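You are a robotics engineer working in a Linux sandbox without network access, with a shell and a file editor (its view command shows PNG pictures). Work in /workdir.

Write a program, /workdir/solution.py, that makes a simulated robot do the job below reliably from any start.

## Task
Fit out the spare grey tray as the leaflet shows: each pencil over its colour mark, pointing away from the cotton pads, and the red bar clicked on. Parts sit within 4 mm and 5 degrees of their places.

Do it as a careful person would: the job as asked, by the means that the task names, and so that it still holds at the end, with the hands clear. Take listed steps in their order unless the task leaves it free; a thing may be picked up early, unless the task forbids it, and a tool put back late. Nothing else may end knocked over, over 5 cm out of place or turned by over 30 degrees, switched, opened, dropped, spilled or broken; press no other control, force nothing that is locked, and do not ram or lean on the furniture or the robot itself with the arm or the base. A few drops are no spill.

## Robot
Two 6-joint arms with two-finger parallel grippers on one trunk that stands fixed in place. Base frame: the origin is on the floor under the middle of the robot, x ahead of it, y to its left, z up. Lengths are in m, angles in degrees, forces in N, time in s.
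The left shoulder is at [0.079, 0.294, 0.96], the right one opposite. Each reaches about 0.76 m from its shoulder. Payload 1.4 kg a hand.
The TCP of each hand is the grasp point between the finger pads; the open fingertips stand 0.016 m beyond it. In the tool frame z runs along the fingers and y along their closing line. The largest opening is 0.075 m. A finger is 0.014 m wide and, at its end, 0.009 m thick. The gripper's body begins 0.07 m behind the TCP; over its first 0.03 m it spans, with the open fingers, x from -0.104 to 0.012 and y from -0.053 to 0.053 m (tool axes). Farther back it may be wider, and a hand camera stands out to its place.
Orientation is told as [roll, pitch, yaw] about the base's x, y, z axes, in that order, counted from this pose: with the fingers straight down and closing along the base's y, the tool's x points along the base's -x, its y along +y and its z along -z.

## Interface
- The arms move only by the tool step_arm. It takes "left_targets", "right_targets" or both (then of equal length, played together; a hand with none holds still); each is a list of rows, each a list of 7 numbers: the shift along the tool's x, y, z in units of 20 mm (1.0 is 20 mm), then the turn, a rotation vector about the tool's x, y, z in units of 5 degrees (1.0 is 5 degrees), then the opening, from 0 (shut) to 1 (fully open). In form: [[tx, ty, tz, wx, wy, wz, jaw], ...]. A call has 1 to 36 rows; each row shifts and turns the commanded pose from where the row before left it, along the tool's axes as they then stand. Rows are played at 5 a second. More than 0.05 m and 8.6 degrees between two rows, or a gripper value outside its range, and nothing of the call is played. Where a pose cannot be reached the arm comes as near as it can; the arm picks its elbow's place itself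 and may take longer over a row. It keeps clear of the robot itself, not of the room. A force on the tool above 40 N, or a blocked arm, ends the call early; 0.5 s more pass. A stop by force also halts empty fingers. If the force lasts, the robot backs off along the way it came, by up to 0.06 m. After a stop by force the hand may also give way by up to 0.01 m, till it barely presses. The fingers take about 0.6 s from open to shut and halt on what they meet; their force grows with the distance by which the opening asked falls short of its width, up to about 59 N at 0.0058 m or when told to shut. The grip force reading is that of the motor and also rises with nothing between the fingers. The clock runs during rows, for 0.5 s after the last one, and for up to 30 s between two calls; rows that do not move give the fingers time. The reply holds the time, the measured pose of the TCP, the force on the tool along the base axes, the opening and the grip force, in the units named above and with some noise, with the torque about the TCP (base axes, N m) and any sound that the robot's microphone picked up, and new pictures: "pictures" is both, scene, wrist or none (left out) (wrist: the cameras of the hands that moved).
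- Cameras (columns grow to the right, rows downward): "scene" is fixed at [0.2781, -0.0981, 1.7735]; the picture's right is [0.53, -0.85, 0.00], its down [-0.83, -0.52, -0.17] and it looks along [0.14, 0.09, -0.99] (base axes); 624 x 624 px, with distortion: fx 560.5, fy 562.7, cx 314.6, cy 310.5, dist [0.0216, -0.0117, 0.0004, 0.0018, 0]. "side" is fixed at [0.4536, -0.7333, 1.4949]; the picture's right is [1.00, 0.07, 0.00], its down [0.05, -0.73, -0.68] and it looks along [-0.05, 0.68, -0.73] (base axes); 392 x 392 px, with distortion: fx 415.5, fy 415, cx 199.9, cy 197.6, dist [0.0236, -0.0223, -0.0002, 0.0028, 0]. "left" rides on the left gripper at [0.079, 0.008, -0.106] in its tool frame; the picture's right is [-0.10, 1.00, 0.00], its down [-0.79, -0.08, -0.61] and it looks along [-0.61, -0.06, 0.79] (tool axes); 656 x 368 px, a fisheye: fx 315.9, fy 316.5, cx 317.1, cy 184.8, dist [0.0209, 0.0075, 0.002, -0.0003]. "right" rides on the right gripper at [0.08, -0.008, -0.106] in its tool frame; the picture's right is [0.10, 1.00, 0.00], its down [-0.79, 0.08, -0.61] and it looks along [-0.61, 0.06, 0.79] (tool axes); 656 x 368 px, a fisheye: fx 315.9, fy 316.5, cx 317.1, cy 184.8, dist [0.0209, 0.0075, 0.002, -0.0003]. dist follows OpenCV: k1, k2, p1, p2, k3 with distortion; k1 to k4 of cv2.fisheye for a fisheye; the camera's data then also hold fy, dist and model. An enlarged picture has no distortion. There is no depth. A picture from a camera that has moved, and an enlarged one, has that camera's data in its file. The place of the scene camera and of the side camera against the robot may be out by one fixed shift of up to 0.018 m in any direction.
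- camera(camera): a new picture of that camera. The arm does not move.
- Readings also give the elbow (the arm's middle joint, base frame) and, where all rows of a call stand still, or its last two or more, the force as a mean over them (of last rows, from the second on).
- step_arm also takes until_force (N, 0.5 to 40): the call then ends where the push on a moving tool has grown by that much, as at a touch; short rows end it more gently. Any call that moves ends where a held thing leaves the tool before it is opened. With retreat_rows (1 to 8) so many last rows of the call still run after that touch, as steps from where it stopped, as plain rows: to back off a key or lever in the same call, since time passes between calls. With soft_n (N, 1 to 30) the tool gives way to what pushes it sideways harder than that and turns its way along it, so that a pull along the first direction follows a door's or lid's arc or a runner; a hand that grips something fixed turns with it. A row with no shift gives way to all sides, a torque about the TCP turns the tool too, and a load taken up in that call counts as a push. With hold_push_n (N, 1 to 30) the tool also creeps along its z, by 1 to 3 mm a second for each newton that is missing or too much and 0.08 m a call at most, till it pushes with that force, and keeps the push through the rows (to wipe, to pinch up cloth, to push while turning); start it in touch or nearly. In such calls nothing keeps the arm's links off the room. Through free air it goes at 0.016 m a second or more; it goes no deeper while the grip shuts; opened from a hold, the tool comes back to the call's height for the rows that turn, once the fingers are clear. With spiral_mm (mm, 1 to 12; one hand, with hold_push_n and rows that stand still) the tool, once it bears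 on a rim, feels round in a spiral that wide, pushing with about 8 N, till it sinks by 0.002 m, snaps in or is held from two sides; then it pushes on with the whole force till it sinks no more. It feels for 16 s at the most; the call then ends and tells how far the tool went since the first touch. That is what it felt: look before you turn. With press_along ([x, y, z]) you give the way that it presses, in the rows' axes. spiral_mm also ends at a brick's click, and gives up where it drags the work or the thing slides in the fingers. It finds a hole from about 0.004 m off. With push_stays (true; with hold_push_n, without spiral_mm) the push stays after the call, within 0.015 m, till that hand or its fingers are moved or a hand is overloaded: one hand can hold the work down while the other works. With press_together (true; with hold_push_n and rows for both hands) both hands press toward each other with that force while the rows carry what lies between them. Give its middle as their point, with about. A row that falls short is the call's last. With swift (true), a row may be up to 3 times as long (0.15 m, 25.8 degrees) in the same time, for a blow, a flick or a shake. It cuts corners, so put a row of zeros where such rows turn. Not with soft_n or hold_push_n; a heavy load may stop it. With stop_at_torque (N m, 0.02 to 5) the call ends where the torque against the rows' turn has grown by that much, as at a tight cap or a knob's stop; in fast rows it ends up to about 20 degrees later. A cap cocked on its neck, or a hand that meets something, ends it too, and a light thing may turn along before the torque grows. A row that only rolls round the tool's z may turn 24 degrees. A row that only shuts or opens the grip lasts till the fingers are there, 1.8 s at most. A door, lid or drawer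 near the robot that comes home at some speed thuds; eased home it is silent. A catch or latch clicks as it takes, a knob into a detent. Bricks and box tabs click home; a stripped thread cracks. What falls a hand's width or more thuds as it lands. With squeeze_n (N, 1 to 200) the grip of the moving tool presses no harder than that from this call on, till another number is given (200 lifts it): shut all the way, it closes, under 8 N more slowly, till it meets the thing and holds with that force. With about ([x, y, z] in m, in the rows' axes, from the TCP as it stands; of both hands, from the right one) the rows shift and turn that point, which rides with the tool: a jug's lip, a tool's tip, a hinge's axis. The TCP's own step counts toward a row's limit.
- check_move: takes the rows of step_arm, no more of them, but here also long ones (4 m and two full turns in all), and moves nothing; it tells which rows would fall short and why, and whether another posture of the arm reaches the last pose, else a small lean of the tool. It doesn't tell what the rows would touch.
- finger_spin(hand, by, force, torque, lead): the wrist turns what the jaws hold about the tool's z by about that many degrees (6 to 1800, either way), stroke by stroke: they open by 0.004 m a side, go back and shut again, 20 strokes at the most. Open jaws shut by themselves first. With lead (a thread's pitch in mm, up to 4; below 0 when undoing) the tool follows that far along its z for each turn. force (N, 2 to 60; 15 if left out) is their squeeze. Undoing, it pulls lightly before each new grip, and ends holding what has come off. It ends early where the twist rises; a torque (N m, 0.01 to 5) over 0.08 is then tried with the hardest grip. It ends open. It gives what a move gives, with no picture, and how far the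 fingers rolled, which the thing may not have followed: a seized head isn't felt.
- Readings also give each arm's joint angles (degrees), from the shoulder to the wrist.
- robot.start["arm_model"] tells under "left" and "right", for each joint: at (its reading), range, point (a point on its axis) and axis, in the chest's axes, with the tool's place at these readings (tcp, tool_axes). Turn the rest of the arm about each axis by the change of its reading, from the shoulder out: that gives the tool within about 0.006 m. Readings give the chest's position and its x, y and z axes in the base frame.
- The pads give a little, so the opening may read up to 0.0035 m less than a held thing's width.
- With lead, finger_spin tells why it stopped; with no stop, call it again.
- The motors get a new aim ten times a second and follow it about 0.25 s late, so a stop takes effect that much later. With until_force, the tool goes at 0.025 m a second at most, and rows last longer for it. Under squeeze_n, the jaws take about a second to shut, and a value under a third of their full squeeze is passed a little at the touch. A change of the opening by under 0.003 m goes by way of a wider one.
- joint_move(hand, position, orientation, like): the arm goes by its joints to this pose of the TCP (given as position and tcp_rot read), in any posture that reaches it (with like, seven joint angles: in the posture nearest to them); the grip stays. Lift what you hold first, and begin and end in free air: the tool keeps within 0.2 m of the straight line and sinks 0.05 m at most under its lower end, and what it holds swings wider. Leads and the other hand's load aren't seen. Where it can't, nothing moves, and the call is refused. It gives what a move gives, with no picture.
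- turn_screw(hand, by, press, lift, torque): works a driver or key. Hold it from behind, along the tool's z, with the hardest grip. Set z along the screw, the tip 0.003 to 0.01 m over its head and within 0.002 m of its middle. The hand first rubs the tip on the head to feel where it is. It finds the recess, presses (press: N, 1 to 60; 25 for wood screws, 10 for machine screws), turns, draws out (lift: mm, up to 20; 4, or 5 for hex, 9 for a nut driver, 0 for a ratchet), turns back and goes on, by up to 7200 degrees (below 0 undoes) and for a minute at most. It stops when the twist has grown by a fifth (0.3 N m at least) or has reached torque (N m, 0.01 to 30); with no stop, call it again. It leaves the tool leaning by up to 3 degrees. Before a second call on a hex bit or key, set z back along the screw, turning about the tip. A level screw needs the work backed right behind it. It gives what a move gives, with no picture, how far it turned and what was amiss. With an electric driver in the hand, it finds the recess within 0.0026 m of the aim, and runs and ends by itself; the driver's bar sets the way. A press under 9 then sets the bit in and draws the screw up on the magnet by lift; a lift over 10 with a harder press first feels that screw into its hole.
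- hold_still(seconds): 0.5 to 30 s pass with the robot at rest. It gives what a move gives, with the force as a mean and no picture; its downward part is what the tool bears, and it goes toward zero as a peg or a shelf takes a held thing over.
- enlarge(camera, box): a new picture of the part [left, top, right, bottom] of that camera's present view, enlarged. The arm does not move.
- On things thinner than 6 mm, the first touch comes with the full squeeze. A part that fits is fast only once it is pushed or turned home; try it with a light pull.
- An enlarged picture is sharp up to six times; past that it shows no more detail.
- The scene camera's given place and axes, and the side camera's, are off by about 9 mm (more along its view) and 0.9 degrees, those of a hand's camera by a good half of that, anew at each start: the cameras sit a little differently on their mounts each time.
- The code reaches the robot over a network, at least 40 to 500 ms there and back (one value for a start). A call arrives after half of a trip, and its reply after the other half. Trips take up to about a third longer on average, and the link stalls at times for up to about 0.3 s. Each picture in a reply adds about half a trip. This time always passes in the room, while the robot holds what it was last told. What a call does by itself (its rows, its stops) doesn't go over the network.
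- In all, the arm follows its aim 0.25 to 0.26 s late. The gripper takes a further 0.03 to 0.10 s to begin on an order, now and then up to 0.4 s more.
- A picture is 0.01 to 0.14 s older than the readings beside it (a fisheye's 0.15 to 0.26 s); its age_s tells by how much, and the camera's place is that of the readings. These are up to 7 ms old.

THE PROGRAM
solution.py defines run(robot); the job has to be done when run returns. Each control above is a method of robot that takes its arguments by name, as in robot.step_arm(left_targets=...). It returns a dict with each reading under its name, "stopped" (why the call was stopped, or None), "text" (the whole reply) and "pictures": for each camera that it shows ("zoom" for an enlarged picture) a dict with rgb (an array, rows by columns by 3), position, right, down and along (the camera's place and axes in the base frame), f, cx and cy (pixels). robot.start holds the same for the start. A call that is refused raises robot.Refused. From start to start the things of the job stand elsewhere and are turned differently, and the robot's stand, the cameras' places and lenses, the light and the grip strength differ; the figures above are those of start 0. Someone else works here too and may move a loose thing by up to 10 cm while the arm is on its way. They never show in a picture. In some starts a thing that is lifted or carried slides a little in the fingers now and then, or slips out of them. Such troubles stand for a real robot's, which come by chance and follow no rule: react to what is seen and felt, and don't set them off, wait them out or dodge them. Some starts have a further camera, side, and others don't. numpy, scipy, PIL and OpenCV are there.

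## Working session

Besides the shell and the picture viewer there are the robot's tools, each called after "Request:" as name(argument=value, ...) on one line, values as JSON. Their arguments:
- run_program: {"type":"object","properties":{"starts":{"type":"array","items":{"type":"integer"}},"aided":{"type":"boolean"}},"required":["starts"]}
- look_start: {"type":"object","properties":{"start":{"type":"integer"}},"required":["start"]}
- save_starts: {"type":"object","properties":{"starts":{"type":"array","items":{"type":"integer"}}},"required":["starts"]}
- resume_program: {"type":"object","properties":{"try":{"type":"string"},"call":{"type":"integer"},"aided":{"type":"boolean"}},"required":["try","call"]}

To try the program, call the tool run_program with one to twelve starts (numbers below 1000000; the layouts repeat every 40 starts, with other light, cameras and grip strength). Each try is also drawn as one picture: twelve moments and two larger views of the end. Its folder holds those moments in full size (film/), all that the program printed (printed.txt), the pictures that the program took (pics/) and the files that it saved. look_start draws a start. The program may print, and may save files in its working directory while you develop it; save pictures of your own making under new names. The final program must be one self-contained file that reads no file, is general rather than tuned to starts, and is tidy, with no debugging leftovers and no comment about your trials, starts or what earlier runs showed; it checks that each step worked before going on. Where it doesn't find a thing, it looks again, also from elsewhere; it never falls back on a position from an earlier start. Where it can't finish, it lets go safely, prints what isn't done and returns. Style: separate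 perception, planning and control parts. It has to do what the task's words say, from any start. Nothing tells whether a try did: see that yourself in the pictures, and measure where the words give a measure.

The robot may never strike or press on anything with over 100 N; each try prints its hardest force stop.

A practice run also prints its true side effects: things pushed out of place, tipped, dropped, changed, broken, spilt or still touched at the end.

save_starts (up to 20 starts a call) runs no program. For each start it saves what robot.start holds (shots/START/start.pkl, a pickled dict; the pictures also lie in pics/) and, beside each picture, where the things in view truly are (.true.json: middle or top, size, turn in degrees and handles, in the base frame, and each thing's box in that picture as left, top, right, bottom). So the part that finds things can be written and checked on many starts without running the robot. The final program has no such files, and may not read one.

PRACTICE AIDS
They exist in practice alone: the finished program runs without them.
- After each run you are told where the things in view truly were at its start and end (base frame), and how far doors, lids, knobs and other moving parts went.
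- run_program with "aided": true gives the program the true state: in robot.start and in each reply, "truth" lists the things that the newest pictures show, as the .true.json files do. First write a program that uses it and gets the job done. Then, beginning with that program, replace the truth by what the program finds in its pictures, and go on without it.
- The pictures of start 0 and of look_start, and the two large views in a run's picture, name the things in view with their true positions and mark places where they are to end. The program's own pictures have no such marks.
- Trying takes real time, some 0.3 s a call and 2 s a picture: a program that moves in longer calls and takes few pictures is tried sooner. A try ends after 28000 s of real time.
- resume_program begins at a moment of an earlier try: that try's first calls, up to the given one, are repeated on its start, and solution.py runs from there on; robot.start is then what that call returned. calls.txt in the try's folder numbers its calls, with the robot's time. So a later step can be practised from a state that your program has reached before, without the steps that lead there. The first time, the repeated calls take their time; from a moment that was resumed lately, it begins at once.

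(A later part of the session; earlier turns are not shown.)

```bash
cd /workdir; wc -l src/*.py; ls dev; cat src/00_head.py src/10_geometry.py
```

```text
   12 src/00_head.py
  170 src/10_geometry.py
  166 src/20_model.py
  106 src/21_parts.py
   70 src/30_view.py
  163 src/31_fit.py
   77 src/32_locate.py
  204 src/33_find.py
  173 src/40_kinematics.py
  295 src/45_plan.py
  118 src/50_arm.py
 1554 total
ba.py
base0.py
build.py
lib.py
model0.py
plib.py
r17.sh
t1.py
t10.py
t11.py
t12.py
t13.py
t14.py
t15.py
t16.py
t17.py
t18.py
t19.py
t2.py
t20.py
t21.py
t22.py
t23.py
t24.py
t25.py
t3.py
t4.py
t5.py
t6.py
t7.py
t8.py
t9.py
tl.py
x1.py
x2.py
x3.py
x4.py
x5.py
x6.py
xb.py
xc.py
import copy
import functools
import itertools
import math
from collections import namedtuple

import cv2
import numpy as np
from scipy import ndimage
from scipy.optimize import linprog
from scipy.spatial import ConvexHull
from scipy.spatial.transform import Rotation
# ======================================================================
# Geometry: rigid poses (4 x 4, millimetres) and convex solids
# ======================================================================

X_AXIS, Y_AXIS, Z_AXIS = np.eye(3)


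def unit(v):
    v = np.asarray(v, float)
    return v / (np.linalg.norm(v, axis=-1, keepdims=True) + 1e-12)


def pose(rotation=None, position=(0, 0, 0)):
    result = np.eye(4)
    if rotation is not None:
        result[:3, :3] = rotation
    result[:3, 3] = position
    return result


def shift(x=0.0, y=0.0, z=0.0):
    return pose(None, (x, y, z))


def rotation_of(vector):
    return cv2.Rodrigues(np.array(vector, float))[0]


def vector_of(rotation):
    return Rotation.from_matrix(rotation[:3, :3]).as_rotvec()


def turn(axis, degrees):
    return pose(rotation_of(np.asarray(axis) * math.radians(degrees)))


def pivot(point, axis, degrees):
    return shift(*point) @ turn(axis, degrees) @ shift(*-np.asarray(point))


def inverse(t):
    return pose(t[:3, :3].T, -t[:3, :3].T @ t[:3, 3])


def carry(t, points):
    return np.asarray(points, float) @ t[:3, :3].T + t[:3, 3]


def nudge(step):
    """The pose of a small motion: a shift (mm), then a rotation vector (degrees)."""
    return pose(rotation_of(np.radians(step[3:])), step[:3])


def step_of(t):
    return np.r_[t[:3, 3], np.degrees(vector_of(t))]


def adjoint(t):
    """Turns small motions in the frame that `t` places into small motions in the outer frame."""
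    rotation = t[:3, :3]
    lever = np.cross(t[:3, 3], rotation.T).T * math.radians(1)
    return np.block([[rotation, lever], [np.zeros((3, 3)), rotation]])


def gap(a, b):
    """Distance (mm) and angle (degrees) between two poses."""
    step = step_of(inverse(a) @ b)
    return np.linalg.norm(step[:3]), np.linalg.norm(step[3:])


def blend(a, b, share):
    rotation = a[:3, :3] @ rotation_of(vector_of(a[:3, :3].T @ b[:3, :3]) * share)
    return pose(rotation, a[:3, 3] + (b[:3, 3] - a[:3, 3]) * share)


def between(a, b, distance, angle):
    """Poses from after `a` up to `b`, in even steps no longer than a distance and an angle."""
    count = int(max(np.divide(gap(a, b), (distance, angle)))) + 1
    return [blend(a, b, (k + 1) / count) for k in range(count)]


def heading(direction):
    return math.degrees(math.atan2(direction[1], direction[0]))


def wrap(degrees, period=360.0):
    return (degrees + period / 2) % period - period / 2


class Solid:
    """A convex body of one material. With `sharp` off, its edges are not used in fits."""

    def __init__(self, corners, material, sharp=True):
        corners = np.asarray(corners, float)
        hull = ConvexHull(corners)
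        _, first, face = np.unique(np.round(hull.equations, 4) + 0.0, axis=0,
                                   return_index=True, return_inverse=True)
        face = face.ravel()
        edges = {}
        for i, (simplex, beside) in enumerate(zip(hull.simplices, hull.neighbors)):
            for k in range(3):
                if sharp and face[i] != face[beside[k]]:
                    edges[tuple(sorted(np.delete(simplex, k)))] = face[i], face[beside[k]]
        self.material = material
        self.corners = corners[hull.vertices]
        self.planes = hull.equations[first]
        self.middles = np.array([corners[hull.simplices[face == k]].mean((0, 1)) for k in range(len(first))])
        self.edges = corners[np.array(list(edges), int).reshape(-1, 2)]
        self.sides = np.array(list(edges.values()), int).reshape(-1, 2)

    def at(self, t):
        other = copy.copy(self)
        other.corners, other.middles, other.edges = (carry(t, p) for p in (self.corners, self.middles, self.edges))
        other.planes = self.planes @ inverse(t)
        return other


def box(x, y, z, material, sharp=True):
    return Solid(list(itertools.product(x, y, z)), material, sharp)


def prism(outline, axis, span, material, sharp=True):
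    """An outline, given in the two other coordinates, drawn out along an axis."""
    return Solid([np.insert(np.array(p, float), axis, s) for p in outline for s in span],
                 material, sharp)


def placed(solids, t):
    return [s.at(t) for s in solids]


def wire(solids, spacing):
    """Points along the edges of solids."""
    points = [np.linspace(a, b, int(np.linalg.norm(b - a) / spacing) + 2) for s in solids for a, b in s.edges]
    return np.unique(np.vstack(points).round(3), axis=0)


def cast(solids, origin, directions):
    """For each ray: the index of the first solid hit (-1: none), its range and its normal."""
    count = len(directions)
    index, ranges, normals = np.full(count, -1), np.full(count, np.inf), np.zeros((count, 3))
    origin = np.asarray(origin, float)
    for i, solid in enumerate(solids):
        middle = (solid.corners.min(0) + solid.corners.max(0)) / 2
        radius2 = ((solid.corners - middle) ** 2).sum(1).max()
        offset = middle - origin
        near = np.flatnonzero(offset @ offset - (directions @ offset) ** 2 <= radius2)
        if not len(near):
            continue
        rate = solid.planes[:, :3] @ directions[near].T
        rate[np.abs(rate) < 1e-9] = 1e-9
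        reach = -(solid.planes[:, :3] @ origin + solid.planes[:, 3])[:, None] / rate
        entries = np.where(rate < 0, reach, -np.inf)
        entry, leave = entries.max(0), np.where(rate > 0, reach, np.inf).min(0)
        hit = (entry < leave) & (entry > 0) & (entry < ranges[near])
        rays = near[hit]
        index[rays], ranges[rays] = i, entry[hit]
        normals[rays] = solid.planes[entries[:, hit].argmax(0), :3]
    return index, ranges, normals


def clearance(solids, points):
    """How far each point lies outside the nearest solid (a lower bound; negative inside)."""
    result = np.full(len(points), np.inf)
    low, high = points.min(0) - 40, points.max(0) + 40
    for solid in solids:
        if (solid.corners.min(0) < high).all() and (solid.corners.max(0) > low).all():
            result = np.minimum(result, (solid.planes[:, :3] @ points.T
                                         + solid.planes[:, 3:]).max(0))
    return result
```

```bash
cd /workdir; cat src/20_model.py src/21_parts.py
```

```text
# ======================================================================
# Models: the board, the tray, the parts and the hand
#
# The board's frame has its origin on the board under the tray's middle, x across the tray
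# (from the red mark to the pink one), y along it (from the marks to the pads) and z up.
# A part's frame has its origin in the part's middle, x along it and z up as it is to sit.
# ======================================================================

UNKNOWN = "unknown"
COLOURS = ("red", "orange", "yellow", "green", "turquoise", "blue", "purple", "pink")
TONES = {name: np.log(np.array(rgb) + 8.0) for name, rgb in {
    "wood": (165, 140, 95), "table": (163, 157, 136), "backdrop": (150, 140, 115),
    "floor": (101, 91, 74), "wall": (100, 93, 79), "rim": (127, 122, 109), "rail": (130, 100, 65),
    "red": (188, 54, 49), "orange": (230, 114, 38), "yellow": (235, 197, 40),
    "green": (78, 161, 59), "turquoise": (49, 163, 145), "blue": (54, 79, 157),
    "purple": (124, 66, 128), "pink": (240, 145, 160), "cedar": (228, 165, 110),
    "divider": (212, 202, 172), "rest": (54, 51, 44), "bar": (172, 60, 47),
    "pads": (220, 210, 181), "pink eraser": (220, 129, 112), "green eraser": (120, 165, 111),
    "band": (205, 155, 80), "finger": (65, 61, 52)}.items()}
SIDE_SHADE = 0.5
CREASED = ("rail", "wall", "divider", "pink eraser", "green eraser")

BOARD_HEIGHT = 748.0
BOARD_X, BOARD_Y, TABLE_Z = (-85, 255), (-305, 375), -8.0
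WORK_X, WORK_Y = (-115, 340), (-410, 480)
FLOOR_Z, RIM_Z = 4.1, 30.0
TRAY_HALF = (67.0, 151.0)
PITCH = 15.5
DIVIDER_Y, REST_Y, BAR_Y, PENCIL_Y = 38.5, (-5.0, -105.0), -55.0, -58.0
RACK_X, RACK_Y, RACK_Z = -48.0 + 38.0 * np.arange(8), 275.0, 18.8
DIVIDER_STAND = (175.0, 120.0)
PENCIL_RADIUS = 3.55
FINGERTIP, FULL_OPENING = 16.0, 75.0


def rod(axis, span, centre, radii, material, sides=12, sharp=True):
    angles = np.arange(sides) * 2 * np.pi / sides
    return Solid([np.insert(np.array(centre) + r * np.array([math.cos(a), math.sin(a)]), axis, s)
                  for a in angles for s, r in zip(span, radii)], material, sharp)


def notched(span, notches, depth, heights, width, material):
    """A rail along x with V notches in its top."""
    low, high = heights
    solids = [box(span, width, (low, high - depth), material)]
    for a, b in zip([None] + list(notches), list(notches) + [None]):
        left = [(span[0], high - depth), (span[0], high)] if a is None else [(a, high - depth), (a + depth, high)]
        right = [(span[1], high - depth), (span[1], high)] if b is None else [(b, high - depth), (b - depth, high)]
        solids.append(prism(left + right, 1, width, material))
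    return solids


def mark_x(colour):
    return (COLOURS.index(colour) - 3.5) * PITCH


def board_solids():
    solids = [box(BOARD_X, BOARD_Y, (TABLE_Z, 0), "wood"),
              box((-105, 345), (-400, 600), (-40, TABLE_Z), "table", False)]
    for s in (-1, 1):
        for t in (-1, 1):
            solids.append(box((s * 71, s * 77), (t * 135, t * 161), (0, 7), "rail"))
            solids.append(box((s * 51, s * 77), (t * 155, t * 161), (0, 7), "rail"))
        for y, half in ((-10, 3.4), (55, 3.4), (DIVIDER_STAND[1], 1.9)):
            solids.append(box((145, 205), (y + s * half, y + s * (half + 4)), (0, 5.5), "rail"))
    for y in (RACK_Y - 45, RACK_Y + 45):
        solids += notched((-65, 235), RACK_X, 7, (0, 20.8), (y - 4, y + 4), "rail")
    return solids


def tray_solids():
    wx, wy = TRAY_HALF
    solids = [box((-wx, wx), (-wy, wy), (0, FLOOR_Z), "floor", False)]
    for colour in COLOURS:
        x = (mark_x(colour) - 4, mark_x(colour) + 4)
        solids.append(box(x, (-146, -122), (FLOOR_Z, FLOOR_Z + 0.1), colour))
        solids.append(box(x, (-wy, -wy + 0.3), (5, 27), colour))
    for s in (-1, 1):
        solids.append(box((s * wx, s * (wx + 2.1)), (-149, 149), (0, 28.5), "wall"))
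        solids.append(box((-65, 65), (s * wy, s * (wy + 2)), (0, 28.5), "wall"))
        solids.append(rod(1, (-149, 149), (s * 68.65, 28.9), (1.3, 1.3), "rim"))
        solids.append(rod(0, (-65, 65), (s * 152.6, 28.9), (1.3, 1.3), "rim"))
        for t in (-1, 1):
            solids.append(box((s * 65, s * 70.3), (t * 149, t * 154.3), (0, 30.3), UNKNOWN, False))
            solids.append(box((s * 69, s * 73), (BAR_Y + t * 7.7, BAR_Y + t * 10.7), (16, 30), UNKNOWN, False))
        for y, half, top in ((DIVIDER_Y, 5, 28), (REST_Y[0], 6.4, 20), (REST_Y[1], 6.4, 20)):
            solids.append(box((s * 62, s * wx), (y - half, y + half), (0, top), UNKNOWN, False))
    ribs = [((x - 1.5, x + 1.5), (52, 142)) for x in (-2.5, 1.9, 53.1)]
    ribs += [((-60, -10), (y - 1.5, y + 1.5)) for y in (61, 91.7, 105.3, 135.7)]
    return solids + [box(x, y, (0, 10), UNKNOWN, False) for x, y in ribs]


def surroundings():
    """What the hand must keep clear of besides: the table top and the leaning leaflet."""
    return [box((-400, 700), (-700, 900), (-60, TABLE_Z), "table", False),
            prism([(345, TABLE_Z), (520, 327), (600, 327), (600, TABLE_Z)], 1, (-450, 420), UNKNOWN, False)]


def chest_solids():
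    """The plate that carries the arms, in the base frame."""
    return [box((-200, 160), (-430, 430), (900, 919), UNKNOWN, False)]


def block(size, material):
    return [box(*((-s / 2, s / 2) for s in size), material)]


def pads_solids():
    return block((95.2, 43.2, 24.4), "pads") + block((2.5, 44, 25), "band")


def pencil_solids(colour):
    r = PENCIL_RADIUS
    return [rod(0, (-87.5, 69), (0, 0), (r, r), colour, 16),
            rod(0, (69, 81), (0, 0), (r, 1.6), "cedar", 8),
            rod(0, (81, 87.3), (0, 0), (1.6, 0.3), colour, 8)]


def rest_solids():
    return notched((-66.3, 66.3), [mark_x(c) for c in COLOURS], 6.9, (-8.8, 8.8), (-3, 3), "rest")


def bar_solids():
    solids = [box((-73.5, 73.5), (-7, 7), (-3.1, -0.6), "bar"),
              box((-24, 24), (-4, 4), (-0.6, 11.4), "bar"),
              box((-58.7, 58.7), (-5, 5), (-9.3, -3.1), "bar")]
    return solids + [prism([(s * 73.5, -3.1), (s * 70.6, -3.1), (s * 70.6, -9.5), (s * 72.5, -11.4),
                            (s * 73.5, -11.4)], 1, (-7, 7), "bar") for s in (-1, 1)]


def finger_solids(opening, material="finger"):
    """The two fingers in the tool's frame."""
    sections = [(FINGERTIP, 6.5, -6.5, 0.1, 2.95, 2.95), (-11.1, 6.4, -28.5, 0.78, 7.9, 4.0),
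                (-50.0, 7.0, -65.7, 4.2, 24.0, 10.0)]
    return [Solid([(x, side * (opening / 2 + y), z) for z, front, back, inner, outer, rear in pair
                   for x, y in ((front, inner), (back, inner), (front, outer), (back, rear))], material)
            for side in (-1, 1) for pair in (sections[:2], sections[1:])]


def hand_solids(opening):
    """The room that a hand takes up, in the tool's frame: its fingers, and all the rest."""
    sections = [(FINGERTIP, -7, 9.0), (-11, -28.5, 9.5), (-50, -66, 24)]
    fingers = [Solid([(x, side * (opening / 2 + y), z) for z, back, thickness in pair
                      for x in (back, 7) for y in (0, thickness)], UNKNOWN)
               for side in (-1, 1) for pair in (sections[:2], sections[1:])]
    body = [box((-75, 10), (-opening / 2 - 24, opening / 2 + 24), (-70, -50), UNKNOWN),
            box((-104, 12), (-53, 53), (-100, -70), UNKNOWN), box((-85, 0), (-40, 40), (-250, -100), UNKNOWN),
            box((0, 70), (-14, 14), (-130, -104), UNKNOWN), box((64, 96), (-24, 24), (-126, -92), UNKNOWN)]
    return fingers, body


@functools.lru_cache(maxsize=None)
def hand_points(opening):
    """Points on the fingers and on the rest of a hand, for an opening in whole millimetres."""
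    fingers, body = hand_solids(opening)
    return np.vstack([wire(fingers[::2], 3.5), wire(fingers[1::2], 10)]), wire(body, 18)


def hand_mask(opening):
    """What of the hand may hide things from its camera, with a margin."""
    solids = [box((-104, 16), (-opening / 2 - 30, opening / 2 + 30), (-75, -49), UNKNOWN, False),
              box((-104, 16), (-56, 56), (-130, -62), UNKNOWN, False)]
    for finger in finger_solids(opening):
        grown = finger.corners[:, None] + 0.8 * np.array(list(itertools.product((-1, 1), repeat=3)))
        solids.append(Solid(grown.reshape(-1, 3), UNKNOWN, False))
    return solids
class Part:
    """A thing to fit: its shape, its place in the tray, and where it is believed to be.

    `rolls` are the turns about its long axis in which it can lie, `twins` the turns that leave it
    looking the same, and `bite` how far below its top the fingertips take it.
    """

    def __init__(self, name, kind, material, solids, goal, rolls, twins, bite):
        self.name, self.kind, self.material, self.solids = name, kind, material, solids
        self.goal, self.rolls, self.twins, self.bite = goal, rolls, twins, bite
        self.points = wire(solids, 4.0)
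        self.half = np.abs(self.points).max(0)
        self.pose, self.covariance, self.held = None, None, False

    def lies(self):
        """The ways in which it can lie along a given line."""
        ends = (0, 180) if self.kind == "pencil" else (0,)
        return [turn(Z_AXIS, end) @ turn(X_AXIS, roll) for end in ends for roll in self.rolls]

    def upright(self, t):
        """The same pose, named so that the part's z points as far up as it can."""
        if self.kind == "pencil":
            return t @ turn(X_AXIS, math.degrees(math.atan2(-t[2, 1], t[2, 2])))
        return max((t @ twin for twin in self.twins), key=lambda p: round(p[2, 2], 3))

    def miss(self, t):
        """How far (mm, degrees) a pose lies from the part's place."""
        return min((gap(self.goal, self.upright(t) @ twin) for twin in self.twins), key=lambda g: g[1])


def parts_in_order():
    """The parts in the order of the leaflet's steps."""
    reversible = [np.eye(4), turn(Z_AXIS, 180)]
    even = reversible + [turn(X_AXIS, 180), turn(Y_AXIS, 180)]
    any_roll = (0, 90, -90, 180)
    parts = [Part("divider", "wall", "divider", block((132.6, 3, 26), "divider"),
                  shift(0, DIVIDER_Y, FLOOR_Z + 13), (0, 90), even, 12.0)]
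    parts += [Part(name + " pencil rest", "wall", "rest", rest_solids(), shift(0, y, FLOOR_Z + 8.8),
                   any_roll, reversible, 12.5) for name, y in zip(("first", "second"), REST_Y)]
    parts += [Part(colour + " pencil", "pencil", colour, pencil_solids(colour),
                   shift(mark_x(colour), PENCIL_Y, 19.7) @ turn(Z_AXIS, -90), (0,), [np.eye(4)], 7.3)
              for colour in reversed(COLOURS)]
    parts.append(Part("cotton pads", "block", "pads", pads_solids(),
                      shift(27.5, 97, FLOOR_Z + 12.5) @ turn(Z_AXIS, 90), (0, 90), even, 14.0))
    parts += [Part(name, "block", name, block((55.6, 23.6, 14.8), name), shift(-35, y, FLOOR_Z + 7.5),
                   (0, 90), even, 7.5) for name, y in (("green eraser", 76.5), ("pink eraser", 120.5))]
    parts.append(Part("red bar", "bar", "bar", bar_solids(), shift(0, BAR_Y, 33.1), any_roll, reversible, 10.0))
    return parts


class World:
    """The board with all that is known to lie on it or beside it."""

    def __init__(self):
        self.fixed = board_solids() + tray_solids()
        self.parts = parts_in_order()

    def solids(self, without=None):
        lying = [p for p in self.parts if p.pose is not None and not p.held and p is not without]
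        return self.fixed + [s for p in lying for s in placed(p.solids, p.pose)]

    def obstacles(self, without=None):
        return self.solids(without) + surroundings()

    def resting(self, part, level):
        """The pose in which a part, let down from a level pose, comes to lie on what is under it."""
        along, across = level[:3, 0], np.cross(Z_AXIS, level[:3, 0])
        width = np.abs(across @ level[:3, :3]) @ part.half
        u, v = (a.ravel() for a in np.meshgrid(np.linspace(-1, 1, 61) * (part.half[0] - 0.7),
                                               np.array([-1, 0, 1]) * max(width - 1.2, 0.3)))
        offsets = u[:, None] * along + v[:, None] * across
        over = turn(along, 180)
        belly = height_at(placed(part.solids, over @ pose(level[:3, :3])), carry(over, offsets))
        solids, points = self.solids(part), level[:3, 3] + offsets
        leeway = (-0.7, 0.7) if part.kind == "pencil" else (-2, -1, 0, 1, 2)
        ground = np.min([height_at(solids, points + side * across) for side in leeway], 0)
        needed = (np.maximum(ground, TABLE_Z) + belly).clip(-100)
        answer = linprog([1, 1, 1, 0.3 * width, 0.3 * width], -np.column_stack([np.ones_like(u), u, -u, v, -v]),
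                         -needed, bounds=[(None, None)] + [(0, 0.5)] * 4).x
        pitch, roll = np.arctan([answer[1] - answer[2], answer[3] - answer[4]])
        rotation = rotation_of(along * roll * (width > 10) - across * pitch)
        return pose(rotation @ level[:3, :3], [*level[:2, 3], answer[0]])

    def lying(self, part, level):
        """Where a part lies near a level pose, and how unsure that is (in the part's frame)."""
        guess = self.resting(part, level)
        covariance = lying_spread(guess, 4, 1.5, 2.0, 3)
        for x, y in ((5, 0), (-5, 0), (0, 4), (0, -4)):
            other = self.resting(part, shift(*(x * level[:3, 0] + y * np.cross(Z_AXIS, level[:3, 0]))) @ level)
            other[:2, 3] = guess[:2, 3]
            step = step_of(inverse(guess) @ other)
            covariance += np.outer(step, step) / 4
        return guess, covariance


def lying_spread(t, level, height, tilt, yaw):
    """The covariance, in its own frame, of a part that lies at pose `t`."""
    axes = np.kron(np.eye(2), t[:3, :3].T)
    return axes @ np.diag(np.array([level, level, height, tilt, tilt, yaw]) ** 2) @ axes.T


def height_at(solids, points):
    """The height of the topmost solid over each point; minus infinity where there is none."""
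    eye = np.r_[points[:, :2].mean(0), 1e6]
    rays = unit(points * [1, 1, 0] - eye)
    return eye[2] + cast(solids, eye, rays)[1] * rays[:, 2]
```

```bash
cd /workdir; cat src/30_view.py src/31_fit.py src/32_locate.py
```

```text
# ======================================================================
# Perception: pictures and the fit of models to their edges
# ======================================================================

PIXEL_ORIGIN = 0.5
EDGE_NOISE = 0.6


class View:
    """One picture, its lens and its camera's pose: as read (`given`) and as found (`pose`)."""

    def __init__(self, picture):
        axes = np.column_stack([picture["right"], picture["down"], picture["along"]])
        u, _, vt = np.linalg.svd(axes)
        self.given = pose(u @ vt, np.array(picture["position"]) * 1000)
        self.pose = self.given
        self.rgb = np.asarray(picture["rgb"])
        self.tone = np.log(self.rgb.astype(np.float32) + 8)
        self.size = np.array(self.rgb.shape[1::-1])
        self.focal = np.array([picture["f"], picture.get("fy", picture["f"])], float)
        self.centre = np.array([picture["cx"], picture["cy"]], float) - PIXEL_ORIGIN
        self.dist = np.array(picture.get("dist", [0] * 5), float)
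        self.fisheye = picture.get("model") == "fisheye"

    def lens(self, points):
        """Pixels of points that are given in the camera's frame."""
        x, y, z = np.moveaxis(points, -1, 0)
        k = self.dist
        if self.fisheye:
            r = np.hypot(x, y) + 1e-9
            a = np.arctan2(r, z)
            a2 = np.minimum(a * a, 2.5)
            scale = a * (1 + a2 * (k[0] + a2 * (k[1] + a2 * (k[2] + a2 * k[3])))) / r
            u, v = x * scale, y * scale
        else:
            z = np.maximum(z, 1e-3)
            x, y = x / z, y / z
            r2 = np.minimum(x * x + y * y, 1.5)
            scale = 1 + r2 * (k[0] + r2 * (k[1] + r2 * k[4]))
            u = x * scale + 2 * k[2] * x * y + k[3] * (r2 + 2 * x * x)
            v = y * scale + 2 * k[3] * x * y + k[2] * (r2 + 2 * y * y)
        return np.stack([u, v], -1) * self.focal + self.centre

    def project(self, points):
        return self.lens(carry(inverse(self.pose), points))

    def rays(self, pixels):
        """Directions, in the frame of `pose`, in which pixels look."""
        flat = (pixels - self.centre) / self.focal
        for _ in range(4):
            if self.fisheye:
                a = np.linalg.norm(flat, axis=-1, keepdims=True)
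                ray = np.concatenate([unit(flat) * np.sin(a), np.cos(a)], -1)
            else:
                ray = np.concatenate([flat, np.ones_like(flat[..., :1])], -1)
            flat = flat + 0.97 * (pixels - self.lens(ray)) / self.focal
        return unit(ray) @ self.pose[:3, :3].T

    def shows(self, pixels, margin=2):
        inside = ((pixels >= margin) & (pixels <= self.size - 1 - margin)).all(-1)
        if self.fisheye:
            inside &= np.linalg.norm((pixels - self.centre) / self.focal, axis=-1) < 1.06
        return inside

    def sample(self, pixels):
        """Log colours at a grid or a list of pixels."""
        grid = np.float32(pixels if pixels.ndim == 3 else pixels[None])
        tones = cv2.remap(self.tone, grid[..., 0], grid[..., 1], cv2.INTER_LINEAR,
                          borderMode=cv2.BORDER_REPLICATE)
        return tones.reshape(pixels.shape[:-1] + (3,))
def tone_of(materials, normals):
    """The expected log colour of faces, up to the picture's own brightness and cast."""
    return np.array([TONES[m] for m in materials]) - SIDE_SHADE * (1 - normals[:, 2:].clip(0, 1))


def shade_split(tones):
    """Log colours as two hue values and a brightness that counts for less."""
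    r, g, b = np.moveaxis(tones, -1, 0)
    return np.stack([(r - g) * 0.7, (r + g - 2 * b) * 0.41, (r + g + b) * 0.2], -1)


class Outline:
    """Points on those edges of a body at which a view should show a change of colour or shade."""

    def __init__(self, view, solids, body_pose, scenery, spacing=6.0):
        body = placed(solids, body_pose)
        eye = view.pose[:3, 3]
        points, tangents, inward, owners = self._edge_points(view, body, eye, spacing)
        pixels = view.project(points)
        along = unit(view.project(points + 0.2 * tangents) - pixels)
        normals = along[:, ::-1] * [1, -1]
        normals *= -np.sign(((view.project(points + 0.2 * inward) - pixels) * normals).sum(1))[:, None]

        everything = body + list(scenery)
        names = np.array([s.material for s in everything] + [UNKNOWN])
        probes = pixels + np.array([-0.5, -1.6, 0.6, 2.0])[:, None, None] * normals
        index, ranges, faces = cast(everything, eye, view.rays(probes.reshape(-1, 2)))
        seen, ranges, faces = names[index].reshape(4, -1), ranges.reshape(4, -1), faces.reshape(4, -1, 3)
        own = np.linalg.norm(points - eye, axis=1)
        slack = 1.0 + 6 * own / view.focal[0]
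        keep = ((seen[0] == names[owners]) & (seen[1] == seen[0]) & (seen[2] == seen[3])
                & (seen[0] != UNKNOWN) & (seen[2] != UNKNOWN)
                & ((seen[2] != seen[0]) | np.isin(seen[0], CREASED))
                & (np.abs(ranges[0] - own) < 3 * slack) & (ranges[2] > own - slack))
        contrast = np.zeros((len(points), 3))
        if keep.any():
            contrast[keep] = shade_split(tone_of(seen[3][keep], faces[3][keep])
                                         - tone_of(seen[1][keep], faces[1][keep]))
        keep &= np.linalg.norm(contrast, axis=1) > 0.11
        self.view, self.normals, self.contrast = view, normals[keep], contrast[keep]
        self.tolerance = 1.0 + 0.25 * view.focal[0] / own[keep]
        self.points, self.materials = carry(inverse(body_pose), points[keep]), seen[0][keep]

    @staticmethod
    def _edge_points(view, body, eye, spacing):
        """Evenly spaced points on outlines and creases, their tangents, and the way into a face."""
        rows = []
        for i, solid in enumerate(body):
            if len(solid.edges):
                facing = solid.planes[:, :3] @ eye + solid.planes[:, 3] > 0
                front = facing[solid.sides]
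                light = solid.planes[solid.sides, 2].clip(0, 1)
                creases = front.all(1) & (np.ptp(light, axis=1) > 0.5)
                useful = (front.sum(1) == 1) | creases
                lit = solid.sides[np.arange(len(front)), (front * (1 + light)).argmax(1)]
                rows.append((solid.edges[useful], solid.middles[lit[useful]], np.full(useful.sum(), i)))
        edges, middles, owners = map(np.concatenate, zip(*rows))
        shares = np.linspace(0, 1, 13)
        spans = edges[:, 1] - edges[:, 0]
        track = view.project(edges[:, :1] + shares[:, None] * spans[:, None])
        run = np.linalg.norm(np.diff(track, axis=1), axis=2).clip(1e-6, 400)
        run = np.cumsum(np.pad(run, ((0, 0), (1, 0))), axis=1)
        which, places = [np.zeros(0, int)], [np.zeros(0)]
        for k in np.flatnonzero((run[:, -1] > 3) & view.shows(track, -60).any(1)):
            count = max(1, int(run[k, -1] / spacing))
            places.append(np.interp((np.arange(count) + 0.5) / count * run[k, -1], run[k], shares))
            which.append(np.full(count, k))
        which, places = np.concatenate(which), np.concatenate(places)
        points = edges[which, 0] + places[:, None] * spans[which]
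        inside = view.shows(view.project(points), 4)
        points, which = points[inside], which[inside]
        return points, unit(spans[which]), unit(middles[which] - points), owners[which]

    def search(self, pixels, reach):
        """Offsets along the normals to the edges that look as expected, and which were found."""
        steps = np.arange(-math.ceil(reach) - 3, math.ceil(reach) + 3.1, 0.5)
        along = self.normals[:, ::-1] * [1, -1]
        line = pixels[:, None] + steps[None, :, None] * self.normals[:, None]
        tones = sum(self.view.sample(line + k * along[:, None]) for k in (-1.2, 0, 1.2)) / 3
        before = (tones[:, 1:-11] + tones[:, 2:-10] + tones[:, 3:-9]) / 3
        after = (tones[:, 11:-1] + tones[:, 10:-2] + tones[:, 9:-3]) / 3
        change = shade_split(after - before)
        size = np.linalg.norm(self.contrast, axis=1)[:, None]
        match = (change * self.contrast[:, None]).sum(2) / size
        stray = np.sqrt(np.maximum((change ** 2).sum(2) - match ** 2, 0))
        score = (np.minimum(match, size + 0.1 * match) - 0.25 * (match - 1.8 * size).clip(0, 2 * size)
                 - 0.5 * stray) / size
        rows = np.arange(len(pixels))
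        best = (score * (1 - 0.3 * (steps[6:-6] / (reach + 1)) ** 2)).argmax(1)
        colours = np.exp(tones)
        direction = unit(np.exp(after[rows, best]) - np.exp(before[rows, best]))
        slope = ((colours[:, 2:] - colours[:, :-2]) * direction[:, None]).sum(2)
        window = best[:, None] + 5 + np.arange(-3, 4)
        peak = window[rows, slope[rows[:, None], window].argmax(1)]
        window = peak[:, None] + np.arange(-2, 3)
        weight = np.maximum(slope[rows[:, None], window] - 0.4 * slope[rows, peak][:, None], 0) + 1e-9
        offsets = (weight * steps[window + 1]).sum(1) / weight.sum(1)
        found = (score[rows, best] > 0.22) & (match[rows, best] > 0.05) & self.view.shows(pixels, 3)
        return offsets, found


class Fit:
    """A body's pose fitted to its edges in some views.

    `spread` (6 x k) holds the small motions, in the body's frame, that the guess may be out by.
    `share` is the part of the edge points that lie on an edge of the picture after the fit.
    """

    def __init__(self, views, solids, guess, spread, scenery, reach):
        self.guess, self.spread, self.pose = guess, np.asarray(spread, float), guess
        self.state = np.zeros(self.spread.shape[1])
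        self.information = np.eye(len(self.state))
        self.share, self.count = 0.0, 0
        drawn = None
        for limit in self._reaches(reach):
            if drawn is None or self._moved(drawn) > 1.5:
                self.outlines = [Outline(v, solids, self.pose, scenery) for v in views]
                self.outlines = [o for o in self.outlines if len(o.points)]
                drawn = self.pose
            if not self.outlines:
                return
            self._improve(limit)

    @staticmethod
    def _reaches(reach):
        while reach > 3:
            yield reach
            reach *= 0.6
        yield from (3, 2.5)

    def _moved(self, drawn):
        return np.percentile(np.linalg.norm(self._pixels(self.pose) - self._pixels(drawn), axis=1), 90)

    def _pixels(self, t):
        return np.concatenate([o.view.project(carry(t, o.points)) for o in self.outlines])

    def _pose_at(self, state):
        return self.guess @ nudge(self.spread @ state)

    def _improve(self, reach):
        normals = np.concatenate([o.normals for o in self.outlines])
        pixels = self._pixels(self.pose)
        searches = [o.search(o.view.project(carry(self.pose, o.points)), reach) for o in self.outlines]
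        offsets, found = map(np.concatenate, zip(*searches))
        slopes = np.stack([((self._pixels(self._pose_at(self.state + 0.01 * e)) - pixels)
                            * normals).sum(1) / 0.01 for e in np.eye(len(self.state))], 1)
        _, group, sizes = np.unique(np.concatenate([o.materials for o in self.outlines]),
                                    return_inverse=True, return_counts=True)
        trust = found / (1 + sizes[group] / 70) / (EDGE_NOISE + 0.15 * reach) ** 2
        step = np.zeros_like(self.state)
        for scale in np.geomspace(max(reach * 0.7, 1.0), max(reach * 0.25, 0.6), 6):
            weights = trust / (1 + ((offsets - slopes @ step) / scale) ** 2) ** 2
            self.information = slopes.T @ (weights[:, None] * slopes) + np.eye(len(step))
            step = np.linalg.solve(self.information, slopes.T @ (weights * offsets) - self.state)
        self.state = self.state + step
        self.pose = self._pose_at(self.state)
        tolerance = np.concatenate([o.tolerance for o in self.outlines])
        self.matched = found & (np.abs(offsets - slopes @ step) < tolerance)
        self.count, self.share = int(self.matched.sum()), self.matched.mean()

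    @property
    def covariance(self):
        return self.spread @ np.linalg.solve(self.information, self.spread.T)
class CameraFix:
    """A camera's pose in the board's frame, from the known things that its views show.

    `guess` and `covariance` (small motions in the camera's frame) tell what is known before;
    `riders` are things that move with the camera, in its frame.
    """

    def __init__(self, views, solids, guess, covariance, riders=(), reach=8.0):
        for view in views:
            view.pose = guess
        spread = -adjoint(guess) @ np.linalg.cholesky(covariance)
        fit = Fit(views, solids, np.eye(4), spread, placed(riders, guess), reach)
        self.pose = inverse(fit.pose) @ guess
        self.share, self.count, self.fit = fit.share, fit.count, fit
        back = np.linalg.inv(np.linalg.cholesky(covariance))
        self.information = back.T @ (fit.information - np.eye(6)) @ back
        self.surprise = np.linalg.norm(fit.state)
        for view in views:
            view.pose = self.pose


def silhouette(view, solids):
    """The pixels of a view that some solids cover."""
    columns, rows = view.size
    grid = np.stack(np.meshgrid(np.arange(0.0, columns, 4), np.arange(0.0, rows, 4)), -1)
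    covered = cast(solids, view.pose[:3, 3], view.rays(grid.reshape(-1, 2)))[0] >= 0
    covered = ndimage.binary_dilation(covered.reshape(grid.shape[:2]))
    return np.kron(covered, np.ones((4, 4), bool))[:rows, :columns]


def overhead(view, frame, xs, ys, z, hidden):
    """A picture's log colours on a level grid (rows along y), and where the picture shows it."""
    grid = np.stack(np.broadcast_arrays(xs[None], ys[:, None], z), -1)
    pixels = view.project(carry(frame, grid))
    shown = view.shows(pixels)
    columns, rows = np.int32(pixels[shown]).T
    shown[shown] = ~hidden[rows, columns]
    return view.sample(pixels), shown


def match_board(view, solids, yaws, reach, blinds=()):
    """Poses of a camera, best first, at which its picture lies best on the board's pattern.

    They are sought from the view's present pose, turned by `yaws` and shifted by up to `reach`.
    """
    cell = 4.0
    xs, ys = (np.arange(low - 12, high + 12, cell) for low, high in (BOARD_X, BOARD_Y))
    eye = np.array([0, 0, 1e5])
    grid = np.stack(np.broadcast_arrays(xs[None], ys[:, None], 0), -1).reshape(-1, 3)
    tones = np.array([TONES.get(s.material, TONES["wall"]) for s in solids])[cast(solids, eye, unit(grid - eye))[0]]
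    pattern = cv2.GaussianBlur(np.float32(shade_split(tones).reshape(len(ys), len(xs), 3)), (0, 0), 0.7)
    wide_xs, wide_ys = (np.arange(v[0] - reach, v[-1] + reach, cell) for v in (xs, ys))
    hidden = silhouette(view, blinds)
    guesses = []
    for yaw in yaws:
        tones, shown = overhead(view, turn(Z_AXIS, yaw), wide_xs, wide_ys, 0, hidden)
        picture = np.float32(shade_split(tones))
        picture[~shown] = picture[shown].mean(0) if shown.any() else 0
        scores = cv2.matchTemplate(picture, pattern, cv2.TM_CCOEFF_NORMED)
        _, score, _, (column, row) = cv2.minMaxLoc(scores)
        board = turn(Z_AXIS, yaw) @ shift(wide_xs[column] - xs[0], wide_ys[row] - ys[0])
        guesses.append((score, inverse(board) @ view.pose))
    return [guess for _, guess in sorted(guesses, key=lambda g: -g[0])[:4]]


def fit_mount(views, lens, opening):
    """A hand camera's pose on the tool, from the fingers in its views; None if they do not show."""
    scenery = [box((-3000, 3000), (-3000, 3000), (300, 310), "backdrop", False),
               box((-310, -300), (-3000, 3000), (-3000, 3000), "backdrop", False),
               box((-104, 14), (-80, 80), (-110, -54), UNKNOWN, False)]
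    views = [copy.copy(view) for view in views]
    for view in views:
        view.pose = lens
    fingers, spread = finger_solids(opening), np.diag([4, 4, 4, 1, 1, 1])
    rough = max((Fit([view], fingers, np.eye(4), spread, scenery, 35) for view in views), key=lambda f: f.share)
    fit = Fit(views, fingers, rough.pose, spread, scenery, 6)
    return inverse(fit.pose) @ lens if fit.share > 0.55 else None
```

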